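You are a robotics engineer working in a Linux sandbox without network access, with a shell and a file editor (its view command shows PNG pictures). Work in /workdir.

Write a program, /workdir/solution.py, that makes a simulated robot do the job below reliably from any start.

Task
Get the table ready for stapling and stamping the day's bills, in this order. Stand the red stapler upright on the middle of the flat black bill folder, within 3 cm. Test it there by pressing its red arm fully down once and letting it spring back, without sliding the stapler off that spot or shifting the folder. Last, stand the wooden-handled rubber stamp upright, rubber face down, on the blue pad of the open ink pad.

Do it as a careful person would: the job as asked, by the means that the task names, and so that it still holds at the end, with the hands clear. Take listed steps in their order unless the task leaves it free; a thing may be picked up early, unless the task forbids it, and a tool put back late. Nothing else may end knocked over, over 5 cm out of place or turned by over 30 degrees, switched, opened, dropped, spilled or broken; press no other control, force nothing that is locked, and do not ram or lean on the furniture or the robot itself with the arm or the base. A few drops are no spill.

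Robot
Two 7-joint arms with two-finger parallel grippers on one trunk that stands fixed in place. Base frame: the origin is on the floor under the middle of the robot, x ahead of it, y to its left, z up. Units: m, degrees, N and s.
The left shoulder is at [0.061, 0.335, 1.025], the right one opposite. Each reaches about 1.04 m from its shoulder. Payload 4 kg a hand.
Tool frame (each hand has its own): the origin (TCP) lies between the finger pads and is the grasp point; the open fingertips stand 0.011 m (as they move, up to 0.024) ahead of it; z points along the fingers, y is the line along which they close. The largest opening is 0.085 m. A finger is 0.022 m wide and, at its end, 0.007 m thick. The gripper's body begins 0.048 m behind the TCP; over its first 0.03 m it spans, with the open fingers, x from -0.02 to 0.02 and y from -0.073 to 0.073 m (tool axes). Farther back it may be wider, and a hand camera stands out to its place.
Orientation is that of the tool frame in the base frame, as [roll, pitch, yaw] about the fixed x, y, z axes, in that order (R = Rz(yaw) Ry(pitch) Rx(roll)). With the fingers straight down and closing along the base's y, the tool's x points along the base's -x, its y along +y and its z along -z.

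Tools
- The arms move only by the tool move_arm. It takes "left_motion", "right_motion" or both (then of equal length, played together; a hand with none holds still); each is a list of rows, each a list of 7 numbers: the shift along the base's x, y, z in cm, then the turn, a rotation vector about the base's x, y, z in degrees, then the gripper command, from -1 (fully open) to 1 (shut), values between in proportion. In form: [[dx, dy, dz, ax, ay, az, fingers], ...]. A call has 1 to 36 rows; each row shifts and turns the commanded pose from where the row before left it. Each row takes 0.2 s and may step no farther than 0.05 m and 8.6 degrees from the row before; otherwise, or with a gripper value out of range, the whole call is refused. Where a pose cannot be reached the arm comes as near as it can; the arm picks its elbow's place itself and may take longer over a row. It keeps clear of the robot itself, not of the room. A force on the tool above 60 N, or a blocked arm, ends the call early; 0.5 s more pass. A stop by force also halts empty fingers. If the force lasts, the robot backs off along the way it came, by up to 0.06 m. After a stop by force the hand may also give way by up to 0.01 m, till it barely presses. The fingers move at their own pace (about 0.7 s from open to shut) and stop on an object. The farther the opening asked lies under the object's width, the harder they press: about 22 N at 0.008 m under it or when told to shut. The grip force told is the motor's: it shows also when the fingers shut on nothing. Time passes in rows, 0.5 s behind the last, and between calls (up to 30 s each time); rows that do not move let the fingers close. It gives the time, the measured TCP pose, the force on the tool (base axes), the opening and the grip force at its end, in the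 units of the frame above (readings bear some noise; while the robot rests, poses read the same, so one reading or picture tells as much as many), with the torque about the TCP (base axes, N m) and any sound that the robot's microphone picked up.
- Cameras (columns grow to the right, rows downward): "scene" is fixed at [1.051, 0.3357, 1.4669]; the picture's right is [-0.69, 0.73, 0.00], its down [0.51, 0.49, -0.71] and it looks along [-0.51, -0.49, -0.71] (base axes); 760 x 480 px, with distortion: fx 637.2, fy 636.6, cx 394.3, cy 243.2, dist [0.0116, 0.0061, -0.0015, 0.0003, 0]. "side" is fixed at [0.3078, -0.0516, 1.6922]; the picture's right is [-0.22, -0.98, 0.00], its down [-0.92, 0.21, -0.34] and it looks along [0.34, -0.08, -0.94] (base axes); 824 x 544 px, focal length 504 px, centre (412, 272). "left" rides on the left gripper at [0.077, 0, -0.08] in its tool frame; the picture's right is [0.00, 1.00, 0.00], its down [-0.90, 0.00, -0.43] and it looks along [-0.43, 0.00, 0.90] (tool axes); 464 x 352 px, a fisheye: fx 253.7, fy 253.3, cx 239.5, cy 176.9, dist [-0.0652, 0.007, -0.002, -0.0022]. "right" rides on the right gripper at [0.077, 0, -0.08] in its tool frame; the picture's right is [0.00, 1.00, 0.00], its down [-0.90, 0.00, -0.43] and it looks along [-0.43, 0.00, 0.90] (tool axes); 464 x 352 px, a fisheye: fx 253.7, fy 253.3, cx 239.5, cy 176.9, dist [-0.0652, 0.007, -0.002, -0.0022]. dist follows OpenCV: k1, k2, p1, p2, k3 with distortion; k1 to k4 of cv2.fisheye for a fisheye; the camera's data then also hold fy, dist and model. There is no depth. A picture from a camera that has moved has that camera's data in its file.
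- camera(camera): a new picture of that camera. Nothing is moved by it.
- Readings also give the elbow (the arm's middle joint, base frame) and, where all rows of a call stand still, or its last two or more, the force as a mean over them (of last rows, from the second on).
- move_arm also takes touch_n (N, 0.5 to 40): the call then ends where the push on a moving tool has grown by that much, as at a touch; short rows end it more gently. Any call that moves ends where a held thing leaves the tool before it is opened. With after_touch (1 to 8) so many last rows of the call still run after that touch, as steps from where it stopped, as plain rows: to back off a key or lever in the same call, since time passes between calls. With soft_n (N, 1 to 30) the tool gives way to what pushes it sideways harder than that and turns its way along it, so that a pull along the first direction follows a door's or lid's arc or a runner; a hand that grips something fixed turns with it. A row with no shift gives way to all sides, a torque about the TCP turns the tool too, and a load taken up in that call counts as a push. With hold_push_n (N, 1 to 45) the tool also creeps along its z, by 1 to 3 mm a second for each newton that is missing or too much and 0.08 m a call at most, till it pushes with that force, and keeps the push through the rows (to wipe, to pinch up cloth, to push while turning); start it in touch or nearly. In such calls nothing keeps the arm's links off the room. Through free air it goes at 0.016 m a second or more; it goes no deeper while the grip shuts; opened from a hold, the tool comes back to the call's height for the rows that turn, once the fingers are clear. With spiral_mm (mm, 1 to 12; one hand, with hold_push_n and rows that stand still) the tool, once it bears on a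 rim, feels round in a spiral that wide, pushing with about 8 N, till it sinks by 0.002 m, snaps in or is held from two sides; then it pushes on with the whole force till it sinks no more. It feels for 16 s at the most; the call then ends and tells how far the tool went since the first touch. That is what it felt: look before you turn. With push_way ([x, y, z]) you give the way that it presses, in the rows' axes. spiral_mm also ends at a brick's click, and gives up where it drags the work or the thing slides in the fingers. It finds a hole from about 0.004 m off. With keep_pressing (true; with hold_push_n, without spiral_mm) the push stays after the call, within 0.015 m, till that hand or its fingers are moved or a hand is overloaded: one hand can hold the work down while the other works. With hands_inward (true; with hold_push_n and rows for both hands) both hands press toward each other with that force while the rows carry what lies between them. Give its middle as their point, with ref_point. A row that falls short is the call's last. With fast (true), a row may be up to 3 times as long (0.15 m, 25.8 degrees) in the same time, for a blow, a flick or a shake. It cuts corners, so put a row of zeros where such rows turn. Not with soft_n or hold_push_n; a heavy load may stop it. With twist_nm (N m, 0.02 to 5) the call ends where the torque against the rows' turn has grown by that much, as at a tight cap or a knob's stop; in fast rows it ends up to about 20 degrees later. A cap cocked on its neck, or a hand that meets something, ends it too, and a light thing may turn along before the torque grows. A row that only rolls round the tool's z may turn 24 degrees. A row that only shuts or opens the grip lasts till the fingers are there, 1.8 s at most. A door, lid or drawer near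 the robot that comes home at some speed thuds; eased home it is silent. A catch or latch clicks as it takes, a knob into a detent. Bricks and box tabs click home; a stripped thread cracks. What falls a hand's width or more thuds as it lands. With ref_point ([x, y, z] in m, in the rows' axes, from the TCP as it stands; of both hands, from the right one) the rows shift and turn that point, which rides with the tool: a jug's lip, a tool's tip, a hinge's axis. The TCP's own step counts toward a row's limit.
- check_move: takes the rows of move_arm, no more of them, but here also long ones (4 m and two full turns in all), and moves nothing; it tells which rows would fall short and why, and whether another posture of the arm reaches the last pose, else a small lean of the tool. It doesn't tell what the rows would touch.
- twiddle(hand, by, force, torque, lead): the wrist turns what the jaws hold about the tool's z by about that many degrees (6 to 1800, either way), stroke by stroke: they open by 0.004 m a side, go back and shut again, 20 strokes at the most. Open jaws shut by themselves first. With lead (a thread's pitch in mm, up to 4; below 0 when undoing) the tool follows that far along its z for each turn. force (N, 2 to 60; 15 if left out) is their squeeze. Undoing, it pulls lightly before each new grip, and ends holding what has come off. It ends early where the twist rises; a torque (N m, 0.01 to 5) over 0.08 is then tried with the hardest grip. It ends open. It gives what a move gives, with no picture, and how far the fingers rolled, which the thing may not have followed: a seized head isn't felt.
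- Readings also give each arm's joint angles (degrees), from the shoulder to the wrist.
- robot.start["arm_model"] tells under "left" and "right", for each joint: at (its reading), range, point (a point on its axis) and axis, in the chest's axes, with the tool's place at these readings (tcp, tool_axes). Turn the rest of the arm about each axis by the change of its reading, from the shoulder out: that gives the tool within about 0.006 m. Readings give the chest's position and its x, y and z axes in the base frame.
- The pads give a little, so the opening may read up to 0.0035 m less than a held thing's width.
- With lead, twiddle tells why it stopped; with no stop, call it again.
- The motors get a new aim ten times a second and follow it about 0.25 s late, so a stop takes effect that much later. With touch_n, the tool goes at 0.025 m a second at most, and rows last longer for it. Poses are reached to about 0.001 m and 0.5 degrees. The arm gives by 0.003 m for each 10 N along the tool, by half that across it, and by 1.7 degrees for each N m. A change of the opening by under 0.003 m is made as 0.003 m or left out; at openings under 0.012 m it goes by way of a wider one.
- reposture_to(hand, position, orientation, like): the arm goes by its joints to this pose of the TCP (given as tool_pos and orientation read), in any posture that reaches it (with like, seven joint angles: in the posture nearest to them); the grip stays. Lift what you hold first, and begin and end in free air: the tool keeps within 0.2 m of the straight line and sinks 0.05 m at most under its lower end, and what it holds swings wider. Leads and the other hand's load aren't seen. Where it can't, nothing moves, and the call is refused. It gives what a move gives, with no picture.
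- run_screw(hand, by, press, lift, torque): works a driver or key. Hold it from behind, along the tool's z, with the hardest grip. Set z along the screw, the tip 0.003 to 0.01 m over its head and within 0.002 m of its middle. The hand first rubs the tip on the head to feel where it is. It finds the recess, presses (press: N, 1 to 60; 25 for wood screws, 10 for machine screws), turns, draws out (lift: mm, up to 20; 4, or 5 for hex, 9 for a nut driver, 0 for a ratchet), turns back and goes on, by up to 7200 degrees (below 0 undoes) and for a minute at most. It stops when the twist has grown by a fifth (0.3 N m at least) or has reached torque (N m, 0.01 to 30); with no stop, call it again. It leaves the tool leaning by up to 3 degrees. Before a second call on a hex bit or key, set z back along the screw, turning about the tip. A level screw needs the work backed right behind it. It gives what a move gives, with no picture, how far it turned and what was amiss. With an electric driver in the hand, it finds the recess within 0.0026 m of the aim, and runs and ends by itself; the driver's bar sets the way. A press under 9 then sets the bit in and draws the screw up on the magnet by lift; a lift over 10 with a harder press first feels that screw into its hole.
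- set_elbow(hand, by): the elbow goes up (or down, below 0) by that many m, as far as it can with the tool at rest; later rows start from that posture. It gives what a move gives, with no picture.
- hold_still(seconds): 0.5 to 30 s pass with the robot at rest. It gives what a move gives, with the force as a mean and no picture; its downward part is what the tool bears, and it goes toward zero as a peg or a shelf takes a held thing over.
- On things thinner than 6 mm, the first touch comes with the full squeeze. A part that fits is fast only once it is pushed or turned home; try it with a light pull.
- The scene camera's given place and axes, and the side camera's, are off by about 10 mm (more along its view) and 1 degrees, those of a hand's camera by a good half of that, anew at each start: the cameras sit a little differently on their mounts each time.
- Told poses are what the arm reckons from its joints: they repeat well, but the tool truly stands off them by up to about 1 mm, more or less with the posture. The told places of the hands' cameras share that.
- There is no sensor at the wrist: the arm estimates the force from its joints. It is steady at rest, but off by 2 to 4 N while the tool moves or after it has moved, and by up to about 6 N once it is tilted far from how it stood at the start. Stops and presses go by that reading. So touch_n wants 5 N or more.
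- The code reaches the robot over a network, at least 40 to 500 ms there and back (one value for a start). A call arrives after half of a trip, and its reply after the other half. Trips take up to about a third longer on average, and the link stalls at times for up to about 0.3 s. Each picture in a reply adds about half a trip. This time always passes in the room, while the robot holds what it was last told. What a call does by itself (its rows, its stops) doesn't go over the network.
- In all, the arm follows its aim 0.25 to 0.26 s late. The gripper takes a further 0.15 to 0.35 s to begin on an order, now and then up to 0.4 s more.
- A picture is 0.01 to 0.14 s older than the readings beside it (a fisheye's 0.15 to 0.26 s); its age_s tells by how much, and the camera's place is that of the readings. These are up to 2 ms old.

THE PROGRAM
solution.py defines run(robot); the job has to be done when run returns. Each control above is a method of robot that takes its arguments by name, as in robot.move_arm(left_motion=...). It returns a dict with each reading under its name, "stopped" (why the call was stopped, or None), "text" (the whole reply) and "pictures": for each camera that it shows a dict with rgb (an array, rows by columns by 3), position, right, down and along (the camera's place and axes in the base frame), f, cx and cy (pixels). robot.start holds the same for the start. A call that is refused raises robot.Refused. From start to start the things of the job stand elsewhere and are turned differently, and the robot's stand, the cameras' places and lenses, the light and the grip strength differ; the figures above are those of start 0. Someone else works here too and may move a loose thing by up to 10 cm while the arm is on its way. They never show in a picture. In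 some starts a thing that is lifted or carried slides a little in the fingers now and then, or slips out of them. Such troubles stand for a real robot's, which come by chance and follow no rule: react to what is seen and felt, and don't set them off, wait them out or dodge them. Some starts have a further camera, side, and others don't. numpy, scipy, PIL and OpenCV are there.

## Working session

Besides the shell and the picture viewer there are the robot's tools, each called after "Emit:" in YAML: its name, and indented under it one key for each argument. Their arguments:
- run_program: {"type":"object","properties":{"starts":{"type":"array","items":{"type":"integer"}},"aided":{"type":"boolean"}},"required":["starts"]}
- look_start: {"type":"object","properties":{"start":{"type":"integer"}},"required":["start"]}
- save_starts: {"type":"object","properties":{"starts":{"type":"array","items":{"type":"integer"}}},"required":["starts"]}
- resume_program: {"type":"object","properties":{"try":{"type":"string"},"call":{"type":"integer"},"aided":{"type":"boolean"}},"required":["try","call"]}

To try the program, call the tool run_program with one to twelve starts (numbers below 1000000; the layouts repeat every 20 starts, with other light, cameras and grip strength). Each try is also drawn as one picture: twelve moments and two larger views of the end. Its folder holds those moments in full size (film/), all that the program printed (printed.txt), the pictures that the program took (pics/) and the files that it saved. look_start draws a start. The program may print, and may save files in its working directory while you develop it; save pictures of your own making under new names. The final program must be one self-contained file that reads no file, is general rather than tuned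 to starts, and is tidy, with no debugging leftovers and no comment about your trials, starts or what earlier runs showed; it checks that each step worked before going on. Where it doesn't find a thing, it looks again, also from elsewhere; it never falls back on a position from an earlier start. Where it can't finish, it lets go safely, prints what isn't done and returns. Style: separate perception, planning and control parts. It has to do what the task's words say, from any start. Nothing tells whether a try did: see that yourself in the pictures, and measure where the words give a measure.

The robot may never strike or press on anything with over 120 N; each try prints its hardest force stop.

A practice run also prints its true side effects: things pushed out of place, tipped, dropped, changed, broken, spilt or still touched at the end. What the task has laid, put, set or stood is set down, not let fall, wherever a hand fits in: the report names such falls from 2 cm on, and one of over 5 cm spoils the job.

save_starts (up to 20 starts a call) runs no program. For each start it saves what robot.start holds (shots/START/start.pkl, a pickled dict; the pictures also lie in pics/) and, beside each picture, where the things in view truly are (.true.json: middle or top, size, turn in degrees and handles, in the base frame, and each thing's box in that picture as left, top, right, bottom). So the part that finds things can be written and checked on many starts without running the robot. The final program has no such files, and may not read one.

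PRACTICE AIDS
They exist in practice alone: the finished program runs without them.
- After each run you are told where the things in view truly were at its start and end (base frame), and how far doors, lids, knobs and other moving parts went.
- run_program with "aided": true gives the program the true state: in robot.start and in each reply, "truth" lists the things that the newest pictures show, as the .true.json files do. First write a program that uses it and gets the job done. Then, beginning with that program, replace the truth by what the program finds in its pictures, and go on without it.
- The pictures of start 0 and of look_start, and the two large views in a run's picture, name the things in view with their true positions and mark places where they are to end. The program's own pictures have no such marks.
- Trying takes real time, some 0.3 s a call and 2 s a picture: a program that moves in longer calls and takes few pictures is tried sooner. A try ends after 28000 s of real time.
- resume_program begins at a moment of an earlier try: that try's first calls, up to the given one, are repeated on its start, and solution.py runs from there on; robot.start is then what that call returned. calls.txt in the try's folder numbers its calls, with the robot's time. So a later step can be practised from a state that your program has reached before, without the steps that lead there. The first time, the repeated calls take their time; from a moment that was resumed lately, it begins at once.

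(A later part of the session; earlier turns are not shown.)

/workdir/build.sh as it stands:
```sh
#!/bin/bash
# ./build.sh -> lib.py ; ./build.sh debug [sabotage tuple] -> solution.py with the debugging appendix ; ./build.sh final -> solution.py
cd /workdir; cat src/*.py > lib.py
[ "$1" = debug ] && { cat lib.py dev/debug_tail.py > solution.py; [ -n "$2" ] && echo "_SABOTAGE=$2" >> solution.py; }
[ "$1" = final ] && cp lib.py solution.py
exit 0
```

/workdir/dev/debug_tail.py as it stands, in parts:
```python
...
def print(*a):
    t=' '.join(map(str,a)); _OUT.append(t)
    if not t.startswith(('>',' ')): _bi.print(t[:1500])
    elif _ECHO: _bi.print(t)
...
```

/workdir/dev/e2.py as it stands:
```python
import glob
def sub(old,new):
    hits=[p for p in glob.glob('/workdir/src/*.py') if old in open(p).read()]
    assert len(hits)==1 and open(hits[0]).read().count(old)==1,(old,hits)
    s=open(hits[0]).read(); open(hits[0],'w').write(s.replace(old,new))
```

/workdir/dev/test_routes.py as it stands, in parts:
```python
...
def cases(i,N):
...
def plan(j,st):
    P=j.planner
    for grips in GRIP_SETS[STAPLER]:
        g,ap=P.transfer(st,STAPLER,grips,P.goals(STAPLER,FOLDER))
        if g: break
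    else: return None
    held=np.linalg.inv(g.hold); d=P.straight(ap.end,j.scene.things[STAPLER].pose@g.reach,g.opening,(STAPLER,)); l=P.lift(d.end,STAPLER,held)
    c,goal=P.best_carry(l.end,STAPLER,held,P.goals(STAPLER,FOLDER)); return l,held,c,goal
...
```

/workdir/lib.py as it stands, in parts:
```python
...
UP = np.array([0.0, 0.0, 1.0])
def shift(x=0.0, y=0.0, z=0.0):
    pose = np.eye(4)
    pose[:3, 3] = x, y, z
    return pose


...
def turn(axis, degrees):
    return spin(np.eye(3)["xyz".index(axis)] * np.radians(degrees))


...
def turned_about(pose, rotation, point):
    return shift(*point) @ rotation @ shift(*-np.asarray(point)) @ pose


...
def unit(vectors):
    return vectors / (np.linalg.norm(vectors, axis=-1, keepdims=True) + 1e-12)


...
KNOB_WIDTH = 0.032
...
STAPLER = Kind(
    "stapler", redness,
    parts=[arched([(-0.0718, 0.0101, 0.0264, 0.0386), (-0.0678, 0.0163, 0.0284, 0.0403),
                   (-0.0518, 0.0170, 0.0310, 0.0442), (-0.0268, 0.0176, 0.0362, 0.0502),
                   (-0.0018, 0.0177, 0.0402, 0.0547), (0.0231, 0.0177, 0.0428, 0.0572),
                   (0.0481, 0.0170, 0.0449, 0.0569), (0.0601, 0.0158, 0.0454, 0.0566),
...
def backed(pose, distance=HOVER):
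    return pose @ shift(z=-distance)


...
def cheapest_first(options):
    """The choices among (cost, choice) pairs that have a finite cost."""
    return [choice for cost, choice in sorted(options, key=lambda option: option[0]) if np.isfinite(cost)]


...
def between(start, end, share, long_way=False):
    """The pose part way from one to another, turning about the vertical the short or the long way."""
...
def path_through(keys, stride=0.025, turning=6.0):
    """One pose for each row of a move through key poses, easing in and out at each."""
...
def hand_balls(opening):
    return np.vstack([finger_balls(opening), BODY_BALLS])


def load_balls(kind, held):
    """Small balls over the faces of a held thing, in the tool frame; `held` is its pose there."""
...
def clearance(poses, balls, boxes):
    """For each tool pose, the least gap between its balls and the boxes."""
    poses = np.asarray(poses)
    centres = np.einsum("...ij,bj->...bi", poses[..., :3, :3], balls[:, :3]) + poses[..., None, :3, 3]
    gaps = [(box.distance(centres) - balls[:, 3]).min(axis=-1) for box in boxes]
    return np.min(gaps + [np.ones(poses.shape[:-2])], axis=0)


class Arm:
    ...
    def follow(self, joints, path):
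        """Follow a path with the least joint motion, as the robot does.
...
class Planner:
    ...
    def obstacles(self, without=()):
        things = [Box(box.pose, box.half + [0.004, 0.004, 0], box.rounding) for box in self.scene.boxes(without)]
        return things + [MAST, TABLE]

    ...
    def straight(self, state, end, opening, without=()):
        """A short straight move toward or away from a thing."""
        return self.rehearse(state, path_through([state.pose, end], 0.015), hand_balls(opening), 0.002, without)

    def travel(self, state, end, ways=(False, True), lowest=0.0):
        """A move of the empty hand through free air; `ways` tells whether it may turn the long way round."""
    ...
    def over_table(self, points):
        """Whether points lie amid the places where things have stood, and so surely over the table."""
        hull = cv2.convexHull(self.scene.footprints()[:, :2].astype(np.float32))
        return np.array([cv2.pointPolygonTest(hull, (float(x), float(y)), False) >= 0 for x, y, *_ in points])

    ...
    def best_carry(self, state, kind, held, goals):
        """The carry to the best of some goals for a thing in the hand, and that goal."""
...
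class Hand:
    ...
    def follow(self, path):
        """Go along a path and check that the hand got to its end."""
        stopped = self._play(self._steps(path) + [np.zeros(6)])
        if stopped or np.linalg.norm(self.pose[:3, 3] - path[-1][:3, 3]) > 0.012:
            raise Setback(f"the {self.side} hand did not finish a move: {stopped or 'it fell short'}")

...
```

```bash
cd /workdir && export OMP_NUM_THREADS=1 OPENBLAS_NUM_THREADS=1 && cat > my/t25.py <<'E'
import sys; sys.path[:0]=['dev','my']
from test_routes import *
def go(code):
    i,n=code; j,st=list(cases(i,n+1))[-1]; P=j.planner; l,held,c,goal=plan(j,st); s=l.end; start=s.pose; end=c.end.pose
    sag=np.linalg.inv(start)@shift(z=-.028)@start@held; balls=np.vstack([hand_balls(KNOB_WIDTH),load_balls(STAPLER,held),load_balls(STAPLER,sag)]); boxes=P.obstacles((STAPLER,))
    sideways=unit(np.cross(UP,end[:3,3]-start[:3,3]))
    def via(share,aside,yaw):
        pose=shift(*aside*sideways)@between(start,end,share); return turned_about(pose,turn('z',yaw),pose[:3,3])
    ok=[]
    for s1,s2,aside,f,yaw in product((0,.15,.3),(.65,.8),(-.12,-.09,-.06,-.03,0,.03,.06,.09,.12),(.5,1),(-110,-80,-60,-45,45,60,80,110)):
        keys=[start,via(s1,aside*f,yaw),via(s2,aside,yaw),end]
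        if not P.over_table([k[:3,3] for k in keys[1:3]]).all(): continue
        path=path_through(keys,.018,5.); g=clearance(path[::2],balls,boxes).min()
        if g>.012: ok.append((s1,s2,aside,f,yaw,s.arm.follow(s.joints,path) is not None))
    return code,ok
if __name__=='__main__':
    for r in Pool(2).imap(go,[(6,0),(6,1),(6,3),(11,0),(7,0),(1,0)]): print(r[0],len(r[1]),r[1][:24])
E
time python3 my/t25.py
```

```text
(6, 0) 15 [(0, 0.65, -0.09, 0.5, 110, True), (0, 0.65, -0.06, 1, 110, True), (0, 0.8, -0.12, 0.5, 80, True), (0, 0.8, -0.12, 0.5, 110, True), (0, 0.8, -0.09, 0.5, 110, True), (0, 0.8, -0.06, 1, 110, True), (0.15, 0.65, -0.09, 0.5, 110, True), (0.15, 0.65, -0.06, 1, 110, True), (0.15, 0.8, -0.12, 0.5, 110, True), (0.15, 0.8, -0.09, 0.5, 110, True), (0.15, 0.8, -0.06, 1, 110, True), (0.3, 0.65, -0.09, 1, 80, True), (0.3, 0.65, -0.09, 1, 110, True), (0.3, 0.8, -0.09, 1, 80, True), (0.3, 0.8, -0.09, 1, 110, True)]
(6, 1) 1 [(0, 0.65, -0.12, 0.5, 110, True)]
(6, 3) 0 []
(11, 0) 51 [(0, 0.65, -0.09, 0.5, 60, True), (0, 0.65, -0.09, 0.5, 80, True), (0, 0.65, -0.09, 0.5, 110, True), (0, 0.65, -0.06, 0.5, 80, True), (0, 0.65, -0.06, 0.5, 110, True), (0, 0.65, -0.06, 1, 80, True), (0, 0.65, -0.06, 1, 110, True), (0, 0.8, -0.12, 0.5, 45, True), (0, 0.8, -0.12, 0.5, 60, True), (0, 0.8, -0.12, 0.5, 80, True), (0, 0.8, -0.12, 0.5, 110, True), (0, 0.8, -0.09, 0.5, 60, True), (0, 0.8, -0.09, 0.5, 80, True), (0, 0.8, -0.09, 0.5, 110, True), (0, 0.8, -0.06, 0.5, 110, True), (0, 0.8, -0.06, 1, 80, True), (0, 0.8, -0.06, 1, 110, True), (0, 0.8, -0.03, 1, 110, True), (0.15, 0.65, -0.09, 0.5, 80, True), (0.15, 0.65, -0.09, 0.5, 110, True), (0.15, 0.65, -0.06, 0.5, 110, True), (0.15, 0.65, -0.06, 1, 80, True), (0.15, 0.65, -0.06, 1, 110, True), (0.15, 0.8, -0.12, 0.5, 45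, True)]
(7, 0) 135 [(0, 0.65, -0.09, 0.5, -110, True), (0, 0.65, -0.09, 0.5, -80, True), (0, 0.65, -0.09, 0.5, -60, True), (0, 0.65, -0.09, 0.5, -45, True), (0, 0.65, -0.09, 0.5, 45, True), (0, 0.65, -0.09, 0.5, 60, True), (0, 0.65, -0.09, 0.5, 80, True), (0, 0.65, -0.09, 0.5, 110, True), (0, 0.65, -0.06, 0.5, -110, True), (0, 0.65, -0.06, 0.5, -80, True), (0, 0.65, -0.06, 0.5, -60, True), (0, 0.65, -0.06, 0.5, -45, True), (0, 0.65, -0.06, 0.5, 60, True), (0, 0.65, -0.06, 0.5, 80, True), (0, 0.65, -0.06, 0.5, 110, True), (0, 0.65, -0.06, 1, -110, True), (0, 0.65, -0.06, 1, -80, True), (0, 0.65, -0.06, 1, -60, True), (0, 0.65, -0.06, 1, -45, True), (0, 0.65, -0.06, 1, 60, True), (0, 0.65, -0.06, 1, 80, True), (0, 0.65, -0.06, 1, 110, True), (0, 0.65, -0.03, 0.5, -80, True), (0, 0.65, -0.03, 0.5, -60, True)]
(1, 0) 177 [(0, 0.65, -0.09, 0.5, -110, True), (0, 0.65, -0.09, 0.5, -80, True), (0, 0.65, -0.09, 0.5, -60, True), (0, 0.65, -0.09, 0.5, -45, True), (0, 0.65, -0.09, 0.5, 45, True), (0, 0.65, -0.09, 0.5, 60, True), (0, 0.65, -0.09, 0.5, 80, True), (0, 0.65, -0.09, 0.5, 110, True), (0, 0.65, -0.06, 0.5, -110, True), (0, 0.65, -0.06, 0.5, -80, True), (0, 0.65, -0.06, 0.5, -60, True), (0, 0.65, -0.06, 0.5, -45, True), (0, 0.65, -0.06, 0.5, 45, True), (0, 0.65, -0.06, 0.5, 60, True), (0, 0.65, -0.06, 0.5, 80, True), (0, 0.65, -0.06, 0.5, 110, True), (0, 0.65, -0.06, 1, -110, True), (0, 0.65, -0.06, 1, -80, True), (0, 0.65, -0.06, 1, -60, True), (0, 0.65, -0.06, 1, -45, True), (0, 0.65, -0.06, 1, 45, True), (0, 0.65, -0.06, 1, 60, True), (0, 0.65, -0.06, 1, 80, True), (0, 0.65, -0.06, 1, 110, True)]
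real	0m50.147s
user	1m31.245s
sys	0m0.299s
```

```bash
cd /workdir && export OMP_NUM_THREADS=1 OPENBLAS_NUM_THREADS=1 && python3 - <<'E'
import sys; sys.path.insert(0,'dev')
from e2 import sub
sub("""for yaw in (-45, 45, -80, 80) for aside in""","""for yaw in (-45, 45, -80, 80, -110, 110) for aside in""")
sub("""            if self.over_table([key[:3, 3] for key in keys]).all():
""","""            if self.over_table([key[:3, 3] for key in keys], margin=0.02).all():
""")
sub("""    def over_table(self, points):
""","""    def over_table(self, points, margin=0.0):
""")
sub("""        return np.array([cv2.pointPolygonTest(hull, (float(x), float(y)), False) >= 0 for x, y, *_ in points])
""","""        return np.array([cv2.pointPolygonTest(hull, (float(x), float(y)), True) >= margin for x, y, *_ in points])
""")
sub("""    path: list
    end: State
""",'''    path: list
    end: State

    @property
    def climbs(self):
        """Whether the path arches over something."""
        heights = [pose[2, 3] for pose in self.path]
        return max(heights) > max(heights[0], heights[-1]) + 0.01
''')
sub("""        for state, grip, pick in cheapest_first(options)[:40]:
            held = np.linalg.inv(grip.hold)
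            approach = self.travel(state, backed(pick))
            descend = approach and self.straight(approach.end, pick, opening, without=(kind,))
            lift = descend and self.lift(descend.end, kind, held)
            if lift and self.best_carry(lift.end, kind, held, goals)[0]:
                return grip, approach
        return None, None
""","""        second_best = []        # with these the thing has to be carried over others
        for state, grip, pick in cheapest_first(options)[:40]:
            held = np.linalg.inv(grip.hold)
            approach = self.travel(state, backed(pick))
            descend = approach and self.straight(approach.end, pick, opening, without=(kind,))
            lift = descend and self.lift(descend.end, kind, held)
            carry = lift and self.best_carry(lift.end, kind, held, goals)[0]
            if carry and not carry.climbs:
                return grip, approach
            second_best += [(grip, approach)] if carry else []
            if len(second_best) == 8:
                break
        return second_best[0] if second_best else (None, None)
""")
E
./build.sh; time timeout 570 python3 dev/test_routes.py "[6,11,1,7]" 12
```

```text
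6: 0[57]3s 7[28]12s 0[57]3s 12[34]34s 0[57]3s 0[47]2s 0[57]3s 0[33]1s 7[30]29s 7[30]13s 0[57]7s 0[33]1s
11: 0[44]2s 0[45]10s 0[44]2s 0[16]0s 0[44]2s 0[30]1s 0[44]2s 0[32]1s 0[44]2s 0[18]1s 0[44]2s 0[31]1s
1: 0[30]1s 0[20]0s 0[30]1s 0[14]0s 0[18]0s 0[22]4s 0[30]1s 0[18]0s 0[30]1s 0[31]1s 0[30]1s 0[20]0s
7: 0[30]1s 0[29]1s 0[30]1s 0[29]1s 0[30]1s 0[22]1s 0[30]1s 0[45]2s 0[30]1s 0[31]1s 0[30]1s 0[28]1s
real	1m50.303s
user	2m36.255s
sys	0m3.808s
```

View /workdir/runs/020_start106/film.png

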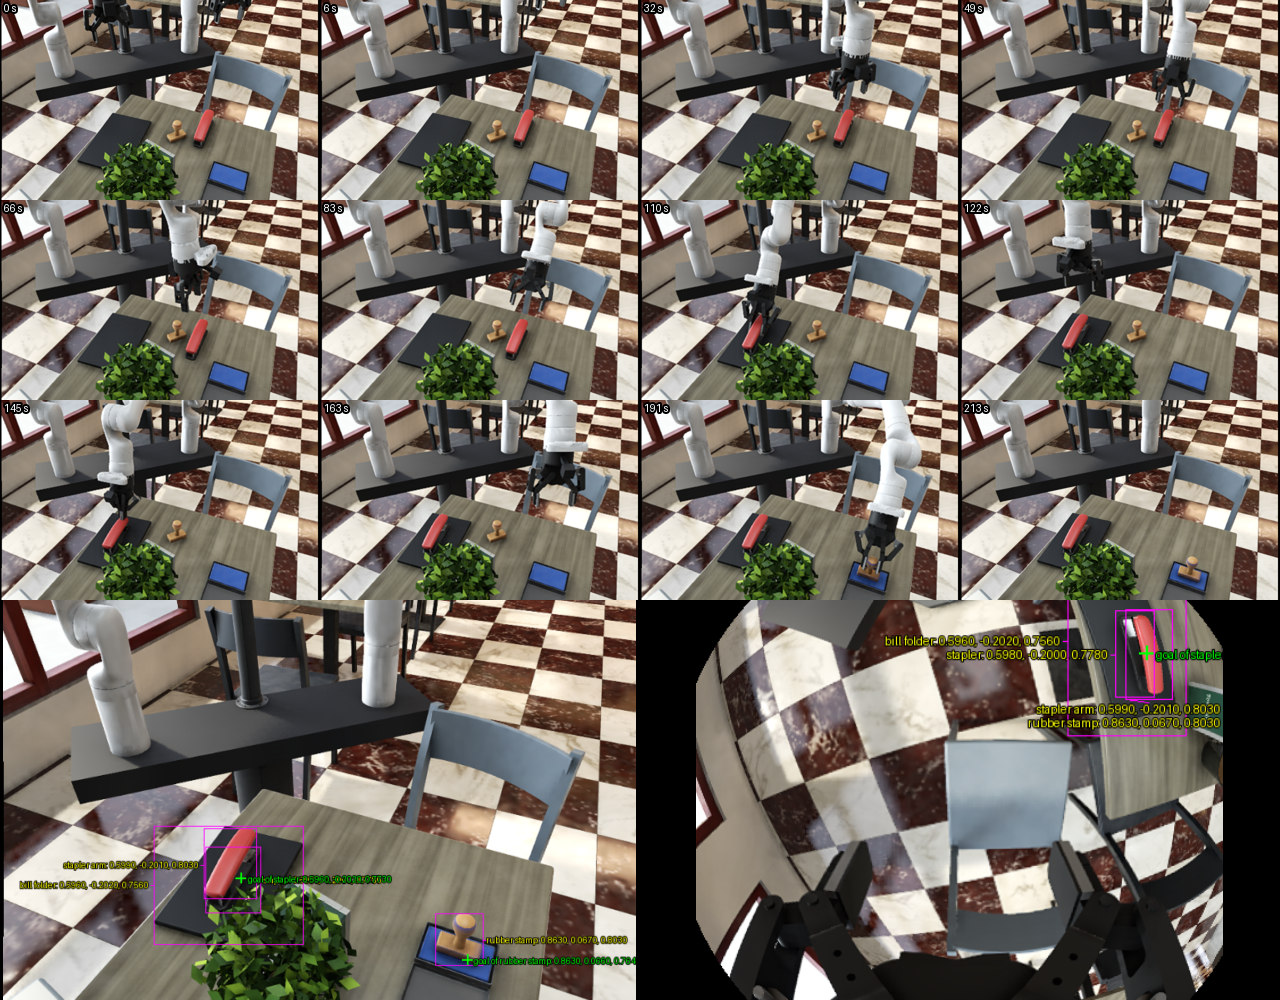

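```bash
cd /workdir && ls && wc -l src/*.py && cat build.sh && cat dev/debug_tail.py && ls runs | tail -30
```

```text
build.sh
dev
explib.py
lib.py
mont.py
my
pics
runs
shots
show.sh
solution.py
src
start0
tab.py
  122 src/a_geometry.py
  136 src/b_shapes.py
  515 src/c_perception.py
  507 src/d_planning.py
  150 src/e_control.py
  332 src/f_job.py
 1762 total
#!/bin/bash
# ./build.sh -> lib.py ; ./build.sh debug [sabotage tuple] -> solution.py with the debugging appendix ; ./build.sh final -> solution.py
cd /workdir; cat src/*.py > lib.py
[ "$1" = debug ] && { cat lib.py dev/debug_tail.py > solution.py; [ -n "$2" ] && echo "_SABOTAGE=$2" >> solution.py; }
[ "$1" = final ] && cp lib.py solution.py
exit 0


# ---------------------------------------------------------------- debugging appendix
import pickle as _pk, time as _tm, traceback as _tb
_NAME={STAPLER:'stapler',FOLDER:'bill folder',STAMP:'rubber stamp',PAD:'ink pad_top',TREE:'small potted tree',DISPENSER:'napkin dispenser'}
_TRUTH={}
import builtins as _bi
_OUT=[]
def print(*a):
    t=' '.join(map(str,a)); _OUT.append(t)
    if not t.startswith(('>',' ')): _bi.print(t[:1500])
    elif _ECHO: _bi.print(t)
_ECHO=False
def _note_truth(r):
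    t=r.get('truth') if isinstance(r,dict) else None
    if t:
        for x in (t['things'] if isinstance(t,dict) else t): _TRUTH[x['name']+('_top' if 'top' in x else '')]=x
def _err(th):
    t=_TRUTH.get(_NAME[th.kind]); s=f"{th.kind.name}@({th.pose[0,3]:.3f},{th.pose[1,3]:.3f},{th.pose[2,3]:.3f}) h{heading(th.pose):.0f} tilt{np.degrees(np.arccos(np.clip(th.pose[2,2],-1,1))):.0f} fit{th.fit:.2f} sh{th.shown:.2f} m{th.match:.2f}"
    if t:
        c=np.array(t.get('centre',t.get('top'))); zc={STAPLER:.016,STAMP:.039,FOLDER:.006,PAD:.014}.get(th.kind,0); d=(apply(th.pose,[0,0,zc])-c)*1e3
        s+=f" ERR({d[0]:.0f},{d[1]:.0f},{d[2] if zc else 0:.0f})/{wrap(heading(th.pose)-t['yaw']-180*(th.kind is STAPLER),th.kind.period if th.kind is not DISPENSER else 90):.0f} ttilt{t.get('tilt')}"
    return s
class _Rec:
    def __init__(s,robot): s.r=robot; s.start=robot.start; s.Refused=robot.Refused; s.log=[('start',{},robot.start)]; _note_truth(robot.start)
    def __getattr__(s,name):
        def call(**kw):
            r=getattr(s.r,name)(**kw); s.log.append((name,kw,dict(r))); _note_truth(r); n=len(s.log)-1
            if name=='camera': print(f"  #{n} camera {kw['camera']}")
            else:
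                h='left' if 'left_motion' in kw or kw.get('hand')=='left' else 'right'; o={k:v for k,v in kw.items() if 'motion' not in k}
                print(f"  #{n} t{r['t']:.1f} {name} {h} n{len(kw.get(h+'_motion',()))} {o or ''} pos{np.round(r[h+'_tool_pos'],4).tolist()} rpy{np.round(r[h+'_orientation']).tolist()} F{np.round(r.get(h+'_mean force',r[h+'_contact_force']),1).tolist()} w{r[h+'_width']:.4f} g{r[h+'_grasp_force']:.0f} {r['stopped'] or ''} {r.get('sound') or ''}")
            return r
        return call
def _trace(cls,name,after=None):
    f=getattr(cls,name)
    def g(self,*a,**k):
        if after is None: print(f"> {name} {[getattr(x,'name',None) or (x if isinstance(x,(str,float)) else '') for x in a]}")
        t=_tm.process_time(); r=f(self,*a,**k)
        if after: after(self,a,r,_tm.process_time()-t)
        return r
    setattr(cls,name,g)
for _n,_f in list(vars(Job).items()):
    if callable(_f) and not _n.startswith('_') and _n not in('attempt','holds','go','look','persist','run','stands_on','fixed_views'): _trace(Job,_n)
_trace(Scene,'update',lambda s,a,r,t:print(f"    update {t:.1f}s mount{np.round(np.r_[s.mounts[a[1]][:3]*1e3,np.degrees(s.mounts[a[1]][3:])],1).tolist()}"+''.join('\n      '+('GONE '+k.name if v is False else _err(s.things[k])) for k,v in r.items() if v is not None)))
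_trace(Scene,'survey',lambda s,a,r,t:print(f"    survey {t:.1f}s"+''.join('\n      '+(_err(s.things[k]) if k in s.things else k.name+' NONE') for k in a[1])))
_trace(Scene,'find_in_hand',lambda s,a,r,t:print(f"    in hand {t:.1f}s {_err(r)} moved{np.round((r.pose[:3,3]-a[2][:3,3])*1e3,1).tolist()} turned{np.round(np.degrees(rotvec_between(a[2],r.pose)),1).tolist()}"))
_trace(Hand,'press_stapler',lambda s,a,r,t:print(f'    PRESS share {r:.2f}'))
for _n in('overview','transfer','viewpoint','park','best_carry','press'): _trace(Planner,_n,lambda s,a,r,t,n=_n:(t>1.5 or not (r[0] if isinstance(r,tuple) else r)) and print(f"    plan {n} {t:.1f}s {'ok' if (r[0] if isinstance(r,tuple) else r) else 'NONE'}"))
_run=run
def run(robot):
    rec=_Rec(robot)
    try: _run(rec)
    except Exception: print(_tb.format_exc())
    finally:
        if not _ECHO:
            for _,_,r in rec.log:
                r['pictures']={c:{**p,'rgb':None} for c,p in (r.get('pictures') or {}).items()}
            _pk.dump(rec.log,open('log.pkl','wb')); open('debug.txt','w').write('\n'.join(_OUT)+'\n')


_SABOTAGE=()
_done=set()
_bring=Job.bring_to
def _bring_to(self,kind,base):
    if kind.name in _SABOTAGE and kind not in _done:
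        _done.add(kind); h=self.hand; rng=np.random.default_rng(int(self.robot.start['left_tool_pos'][0]*1e4)+int(self.robot.start['pictures']['scene']['f']*100))
        carry,goal=self.planner.best_carry(h.state,*self.load,self.planner.goals(kind,base))
        h.follow(carry.path[:max(1,int(len(carry.path)*rng.uniform(.1,.9)))])
        T=h.pose@self.load[1]; first=rng.choice([-1,1])
        for ang in[s*a for a in((72,65,58,50,35) if kind is STAPLER else (50,35)) for s in(first,-first)]+[0]:
            end=turned_about(h.pose,spin(T[:3,0]*np.radians(ang)),h.pose[:3,3]); end=shift(z=-.005)@end
            m=self.planner.rehearse(h.state,path_through([h.pose,end]),hand_balls(.06),.003,without=(kind,))
            if m: break
        p0=h.pose; print(f'SABOTAGE {kind.name} {ang}'); h.follow(m.path); h.set_opening(.06); h.follow(path_through([h.pose,shift(z=.05)@h.pose,shift(z=.05)@p0])); h.set_opening(0.0)
        raise Setback('sabotage')
    return _bring(self,kind,base)
Job.bring_to=_bring_to
016_start15
016_start20
016_start34
016_start35
016_start4
016_start5
016_start54
016_start6
016_start74
016_start78
017_start74
018_start74
019_start14
019_start16
019_start2
019_start3
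019_start8
019_start9
020_start100
020_start101
020_start102
020_start103
020_start104
020_start105
020_start106
020_start107
020_start108
020_start109
020_start110
020_start111
```

```bash
cd /workdir && cat src/a_geometry.py src/b_shapes.py
```

```text
"""Get a table ready for stapling and stamping bills.

The stapler is stood on the middle of the bill folder and pressed once, then the
rubber stamp is stood on the blue ink pad.

The file has five parts: geometry, the shapes of the things, perception, planning
and control, followed by the job itself.  Lengths are in metres, angles in degrees
unless a name says otherwise, and a pose is a 4 x 4 matrix in the base frame.
"""
from dataclasses import dataclass, field
from itertools import chain, product
from typing import Callable

import cv2
import numpy as np
from scipy import ndimage
from scipy.optimize import least_squares
from scipy.spatial.transform import Rotation


# =============================================================================
# Geometry
# =============================================================================

UP = np.array([0.0, 0.0, 1.0])


def shift(x=0.0, y=0.0, z=0.0):
    pose = np.eye(4)
    pose[:3, 3] = x, y, z
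    return pose


def spin(rotvec):
    """Pose that turns by a rotation vector given in radians."""
    pose = np.eye(4)
    pose[:3, :3] = cv2.Rodrigues(np.asarray(rotvec, float))[0]
    return pose


def turn(axis, degrees):
    return spin(np.eye(3)["xyz".index(axis)] * np.radians(degrees))


def rotvec_between(start, end):
    """Rotation vector (radians, base axes) that turns one pose into another."""
    return Rotation.from_matrix(end[:3, :3] @ start[:3, :3].T).as_rotvec()


def swing(start, end):
    """The angle between the orientations of two poses, or of arrays of them."""
    trace = (start[..., :3, :3] * end[..., :3, :3]).sum(axis=(-2, -1))
    return np.degrees(np.arccos(np.clip((trace - 1) / 2, -1, 1)))


def turned_about(pose, rotation, point):
    return shift(*point) @ rotation @ shift(*-np.asarray(point)) @ pose


def tipped_to(pose, direction, wanted):
    """A pose turned on the spot, the shortest way, so that a direction that rides with it becomes the wanted one."""
    angle = np.arccos(np.clip(direction @ wanted, -1, 1))
    return turned_about(pose, spin(angle * unit(np.cross(direction, wanted))), pose[:3, 3])


def apply(pose, points):
    return np.asarray(points) @ pose[:3, :3].T + pose[:3, 3]


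def unit(vectors):
    return vectors / (np.linalg.norm(vectors, axis=-1, keepdims=True) + 1e-12)


def heading(pose):
    """Direction of the pose's x axis, seen from above."""
    return np.degrees(np.arctan2(pose[1, 0], pose[0, 0]))


def wrap(degrees, period=360.0):
    return (degrees + period / 2) % period - period / 2


def apart(first, second):
    """Level distance between two poses."""
    return float(np.linalg.norm(first[:2, 3] - second[:2, 3]))


@dataclass
class Box:
    """A cuboid, with the pose of its middle, its half sizes and the radius of its edges."""
    pose: np.ndarray
    half: np.ndarray
    rounding: float = 0.0

    @classmethod
    def spanning(cls, xs, ys, zs, rounding=0.0):
        ends = np.array([xs, ys, zs], float)
        return cls(shift(*ends.mean(axis=1)), np.ptp(ends, axis=1) / 2, rounding)

    def moved(self, pose):
        return Box(pose @ self.pose, self.half, self.rounding)

    def corners(self):
        return apply(self.pose, np.array(list(product((-1, 1), repeat=3))) * self.half)

    def local(self, points):
        return (points - self.pose[:3, 3]) @ self.pose[:3, :3]

    def distance(self, points):
        """Signed distance of points from the surface."""
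        beyond = np.abs(self.local(points)) - self.half + self.rounding
        return np.linalg.norm(np.maximum(beyond, 0), axis=-1) + np.minimum(beyond.max(axis=-1), 0) - self.rounding

    def hides(self, eye, points):
        """Whether the box lies between the eye and each point."""
        start = self.local(eye)
        way = self.local(points) - start + 1e-12
        near, far = (-self.half - start) / way, (self.half - start) / way
        enter, leave = np.minimum(near, far).max(axis=-1), np.maximum(near, far).min(axis=-1)
        return (enter < leave) & (enter < 0.98) & (leave > 0)


# =============================================================================
# The things: shapes and colours.  Each has its origin under its middle.
# =============================================================================

TABLE_HEIGHT = 0.75
SAFE_HEIGHT = TABLE_HEIGHT + 0.37       # a hand up here is above everything on the table
WORK_AREA = Box.spanning((0.15, 1.15), (-0.65, 0.65), (TABLE_HEIGHT, TABLE_HEIGHT))

FOLDER_THICKNESS = 0.012
PAD_HEIGHT = 0.014
STAPLER_WIDTH = 0.038
STAPLER_PLATE = 0.008
SHELL_MIDDLE = np.array([0.0, 0.0, 0.04])
SHELL_UP = unit(np.array([-0.12, 0.0, 1.0]))       # the stapler's red shell rises toward its nose
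STAPLER_HINGE = np.array([-0.059, 0.0, 0.024])
STAPLER_PRESS_SPOT = np.array([0.050, 0.0, 0.057])
STAPLER_STROKE = 9.0
KNOB_MIDDLE = np.array([0.0, 0.0, 0.060])
KNOB_WIDTH = 0.032


def redness(r, g, b):
    return (r - g - np.abs(g - b) - 25) / 55


def blueness(r, g, b):
    return (b - (r + g) / 2 - 25) / 45


def woodiness(r, g, b):
    warmth = np.log((r + 10) / (b + 10))
    hue = (g - b) / np.maximum(r - b, 5)
    orange = np.clip((hue - 0.18) / 0.17, 0, 1) * np.clip((1.0 - hue) / 0.15, 0, 1) * np.clip((r - 35) / 30, 0, 1)
    tinted = np.minimum((np.log((r + 10) / (g + 10)) - 0.08) / 0.2 * np.clip((r - 45) / 30, 0, 1), 1)
    by_blue = ndimage.uniform_filter(ndimage.maximum_filter(np.clip(blueness(r, g, b), 0, 1), 31), 5)
    # Wood turns lilac where it mirrors the blue pad.
    return ndimage.grey_closing(np.maximum((warmth * orange - 0.27) / 0.40, (tinted + 0.2) * by_blue - 0.2), 5)


def blackness(r, g, b):
    """Darker and less yellow than the table.  In the sun, black shines as brightly as wood, but stays grey."""
    red, yellow = np.log((r + 10) / (g + 10)), np.log((g + 10) / (b + 10))
    tone = yellow + 0.16 * np.log(g + 10)
    table = (red > 0) & (red < 0.2) & (yellow > 0.6 * red) & (g > 50)
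    table_tone = np.median(tone[table & (yellow >= np.median(yellow[table]))]) if table.any() else 0.9
    return (table_tone - tone) / 0.28


def leafiness(r, g, b):
    return ndimage.gaussian_filter((np.minimum(g - b, 3 * (g - r)) / (g + 25) - 0.08) / 0.25, 1.5)


def tin_greenness(r, g, b):
    return (np.minimum(g - r, 2 * (b - r) + 12) / (g + 20) - 0.04) / 0.14 * np.clip((g - b + 2) / 6, 0, 1)


def lathed(profile, sides=20):
    """Vertices of a round body from (radius, height) pairs."""
    around = np.linspace(0, 2 * np.pi, sides, endpoint=False)
    return np.array([(r * np.cos(a), r * np.sin(a), z) for r, z in profile for a in around])


def arched(sections):
    """Vertices of a shell from (x, half width, lower edge, crest) cross-sections."""
    over = np.linspace(0, np.pi, 11)
    across, up = np.sign(np.cos(over)) * np.abs(np.cos(over)) ** 0.39, np.abs(np.sin(over)) ** 0.39
    return np.array([(x, half * y, low + (top - low) * z)
                     for x, half, low, top in sections for y, z in zip(across, up)])


@dataclass(eq=False)
class Kind:
    name: str
    colour: Callable        # picture channels -> about 1 on the thing, 0 beside it
    parts: list             # vertices of the convex parts that have this colour
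    bulk: list              # boxes that enclose the whole thing
    grain: float            # cell size for searching it
    period: float           # the turn about z after which it looks the same
    fallen: list = field(default_factory=list)      # ways it can lie when tipped over
    labels: list = field(default_factory=list)      # boxes in which a label may cover the colour
    crisp: bool = True      # whether its outline is sharp enough to be traced


STAPLER = Kind(
    "stapler", redness,
    parts=[arched([(-0.0718, 0.0101, 0.0264, 0.0386), (-0.0678, 0.0163, 0.0284, 0.0403),
                   (-0.0518, 0.0170, 0.0310, 0.0442), (-0.0268, 0.0176, 0.0362, 0.0502),
                   (-0.0018, 0.0177, 0.0402, 0.0547), (0.0231, 0.0177, 0.0428, 0.0572),
                   (0.0481, 0.0170, 0.0449, 0.0569), (0.0601, 0.0158, 0.0454, 0.0566),
                   (0.0661, 0.0116, 0.0430, 0.0550), (0.0691, 0.0055, 0.0425, 0.0523)])],
    bulk=[Box.spanning((-0.075, 0.075), (-0.019, 0.019), (0, 0.057))],
    grain=0.003, period=360,
    fallen=[shift(z=0.019) @ turn("x", side * 92) @ shift(z=-0.02) for side in (1, -1)])
STAMP = Kind(
    "stamp", woodiness,
    parts=[Box.spanning((-0.0305, 0.0305), (-0.0146, 0.0146), (0.003, 0.0145)).corners(),
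           lathed([(0.008, 0.014), (0.0073, 0.036)]),
           lathed([(0.007, 0.034), (0.0133, 0.050), (0.0158, 0.056), (0.0157, 0.062),
                   (0.0138, 0.068), (0.0080, 0.073), (0.0020, 0.0758)])],
    bulk=[Box.spanning((-0.031, 0.031), (-0.016, 0.016), (0, 0.018)),
          Box.spanning((-0.015, 0.015), (-0.015, 0.015), (0.018, 0.078))],
    grain=0.002, period=180,
    fallen=[shift(z=0.016) @ turn("x", side * 90) @ shift(z=-0.03) for side in (1, -1)],
    labels=[Box.spanning((-0.027, 0.027), (-0.016, 0.016), (0, 0.01))])
FOLDER = Kind(
    "bill folder", blackness,
    parts=[np.vstack([Box.spanning((-0.076, 0.076), (-0.116, 0.116), (0, FOLDER_THICKNESS)).corners(),
                      Box.spanning((-0.079, 0.079), (-0.119, 0.119), (0.003, 0.008)).corners()])],
    bulk=[Box.spanning((-0.08, 0.08), (-0.12, 0.12), (0, FOLDER_THICKNESS))],
    grain=0.005, period=180)
PAD = Kind(
    "ink pad", blueness,
    parts=[Box.spanning((-0.05, 0.05), (-0.031, 0.031), (0.0125, 0.013)).corners()],
    bulk=[Box.spanning((-0.055, 0.055), (-0.036, 0.036), (0, 0.016))],
    grain=0.003, period=180)
PAD_LIDS = [Box.spanning((-0.055, 0.055), (side * 0.036, side * 0.108), (0, 0.012)) for side in (1, -1)]
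TREE = Kind(
    "potted tree", leafiness,
    parts=[lathed([(0.075 * np.cos(a), 0.21 + 0.075 * np.sin(a)) for a in np.linspace(-1.4, 1.4, 7)], 12)],
    bulk=[Box.spanning((-0.08, 0.08), (-0.08, 0.08), (0.13, 0.295), rounding=0.07),
          Box.spanning((-0.055, 0.055), (-0.055, 0.055), (-0.04, 0.125), rounding=0.04)],
    grain=0.006, period=10, crisp=False)
DISPENSER = Kind(
    "napkin dispenser", tin_greenness,
    parts=[Box.spanning((-0.047, 0.047), (-0.04, 0.04), (0.115, 0.135)).corners()],
    bulk=[Box.spanning((-0.055, 0.055), (-0.055, 0.055), (-0.01, 0.14), rounding=0.01)],
    grain=0.004, period=180, crisp=False)

JOB_KINDS = (STAPLER, FOLDER, STAMP, PAD)


def fingertip_reach(opening):
    """How far the fingertips stand ahead of the TCP."""
    return np.interp(opening, (0, 0.02, 0.04, 0.06, 0.085), (0.0245, 0.0242, 0.0225, 0.019, 0.011))
```

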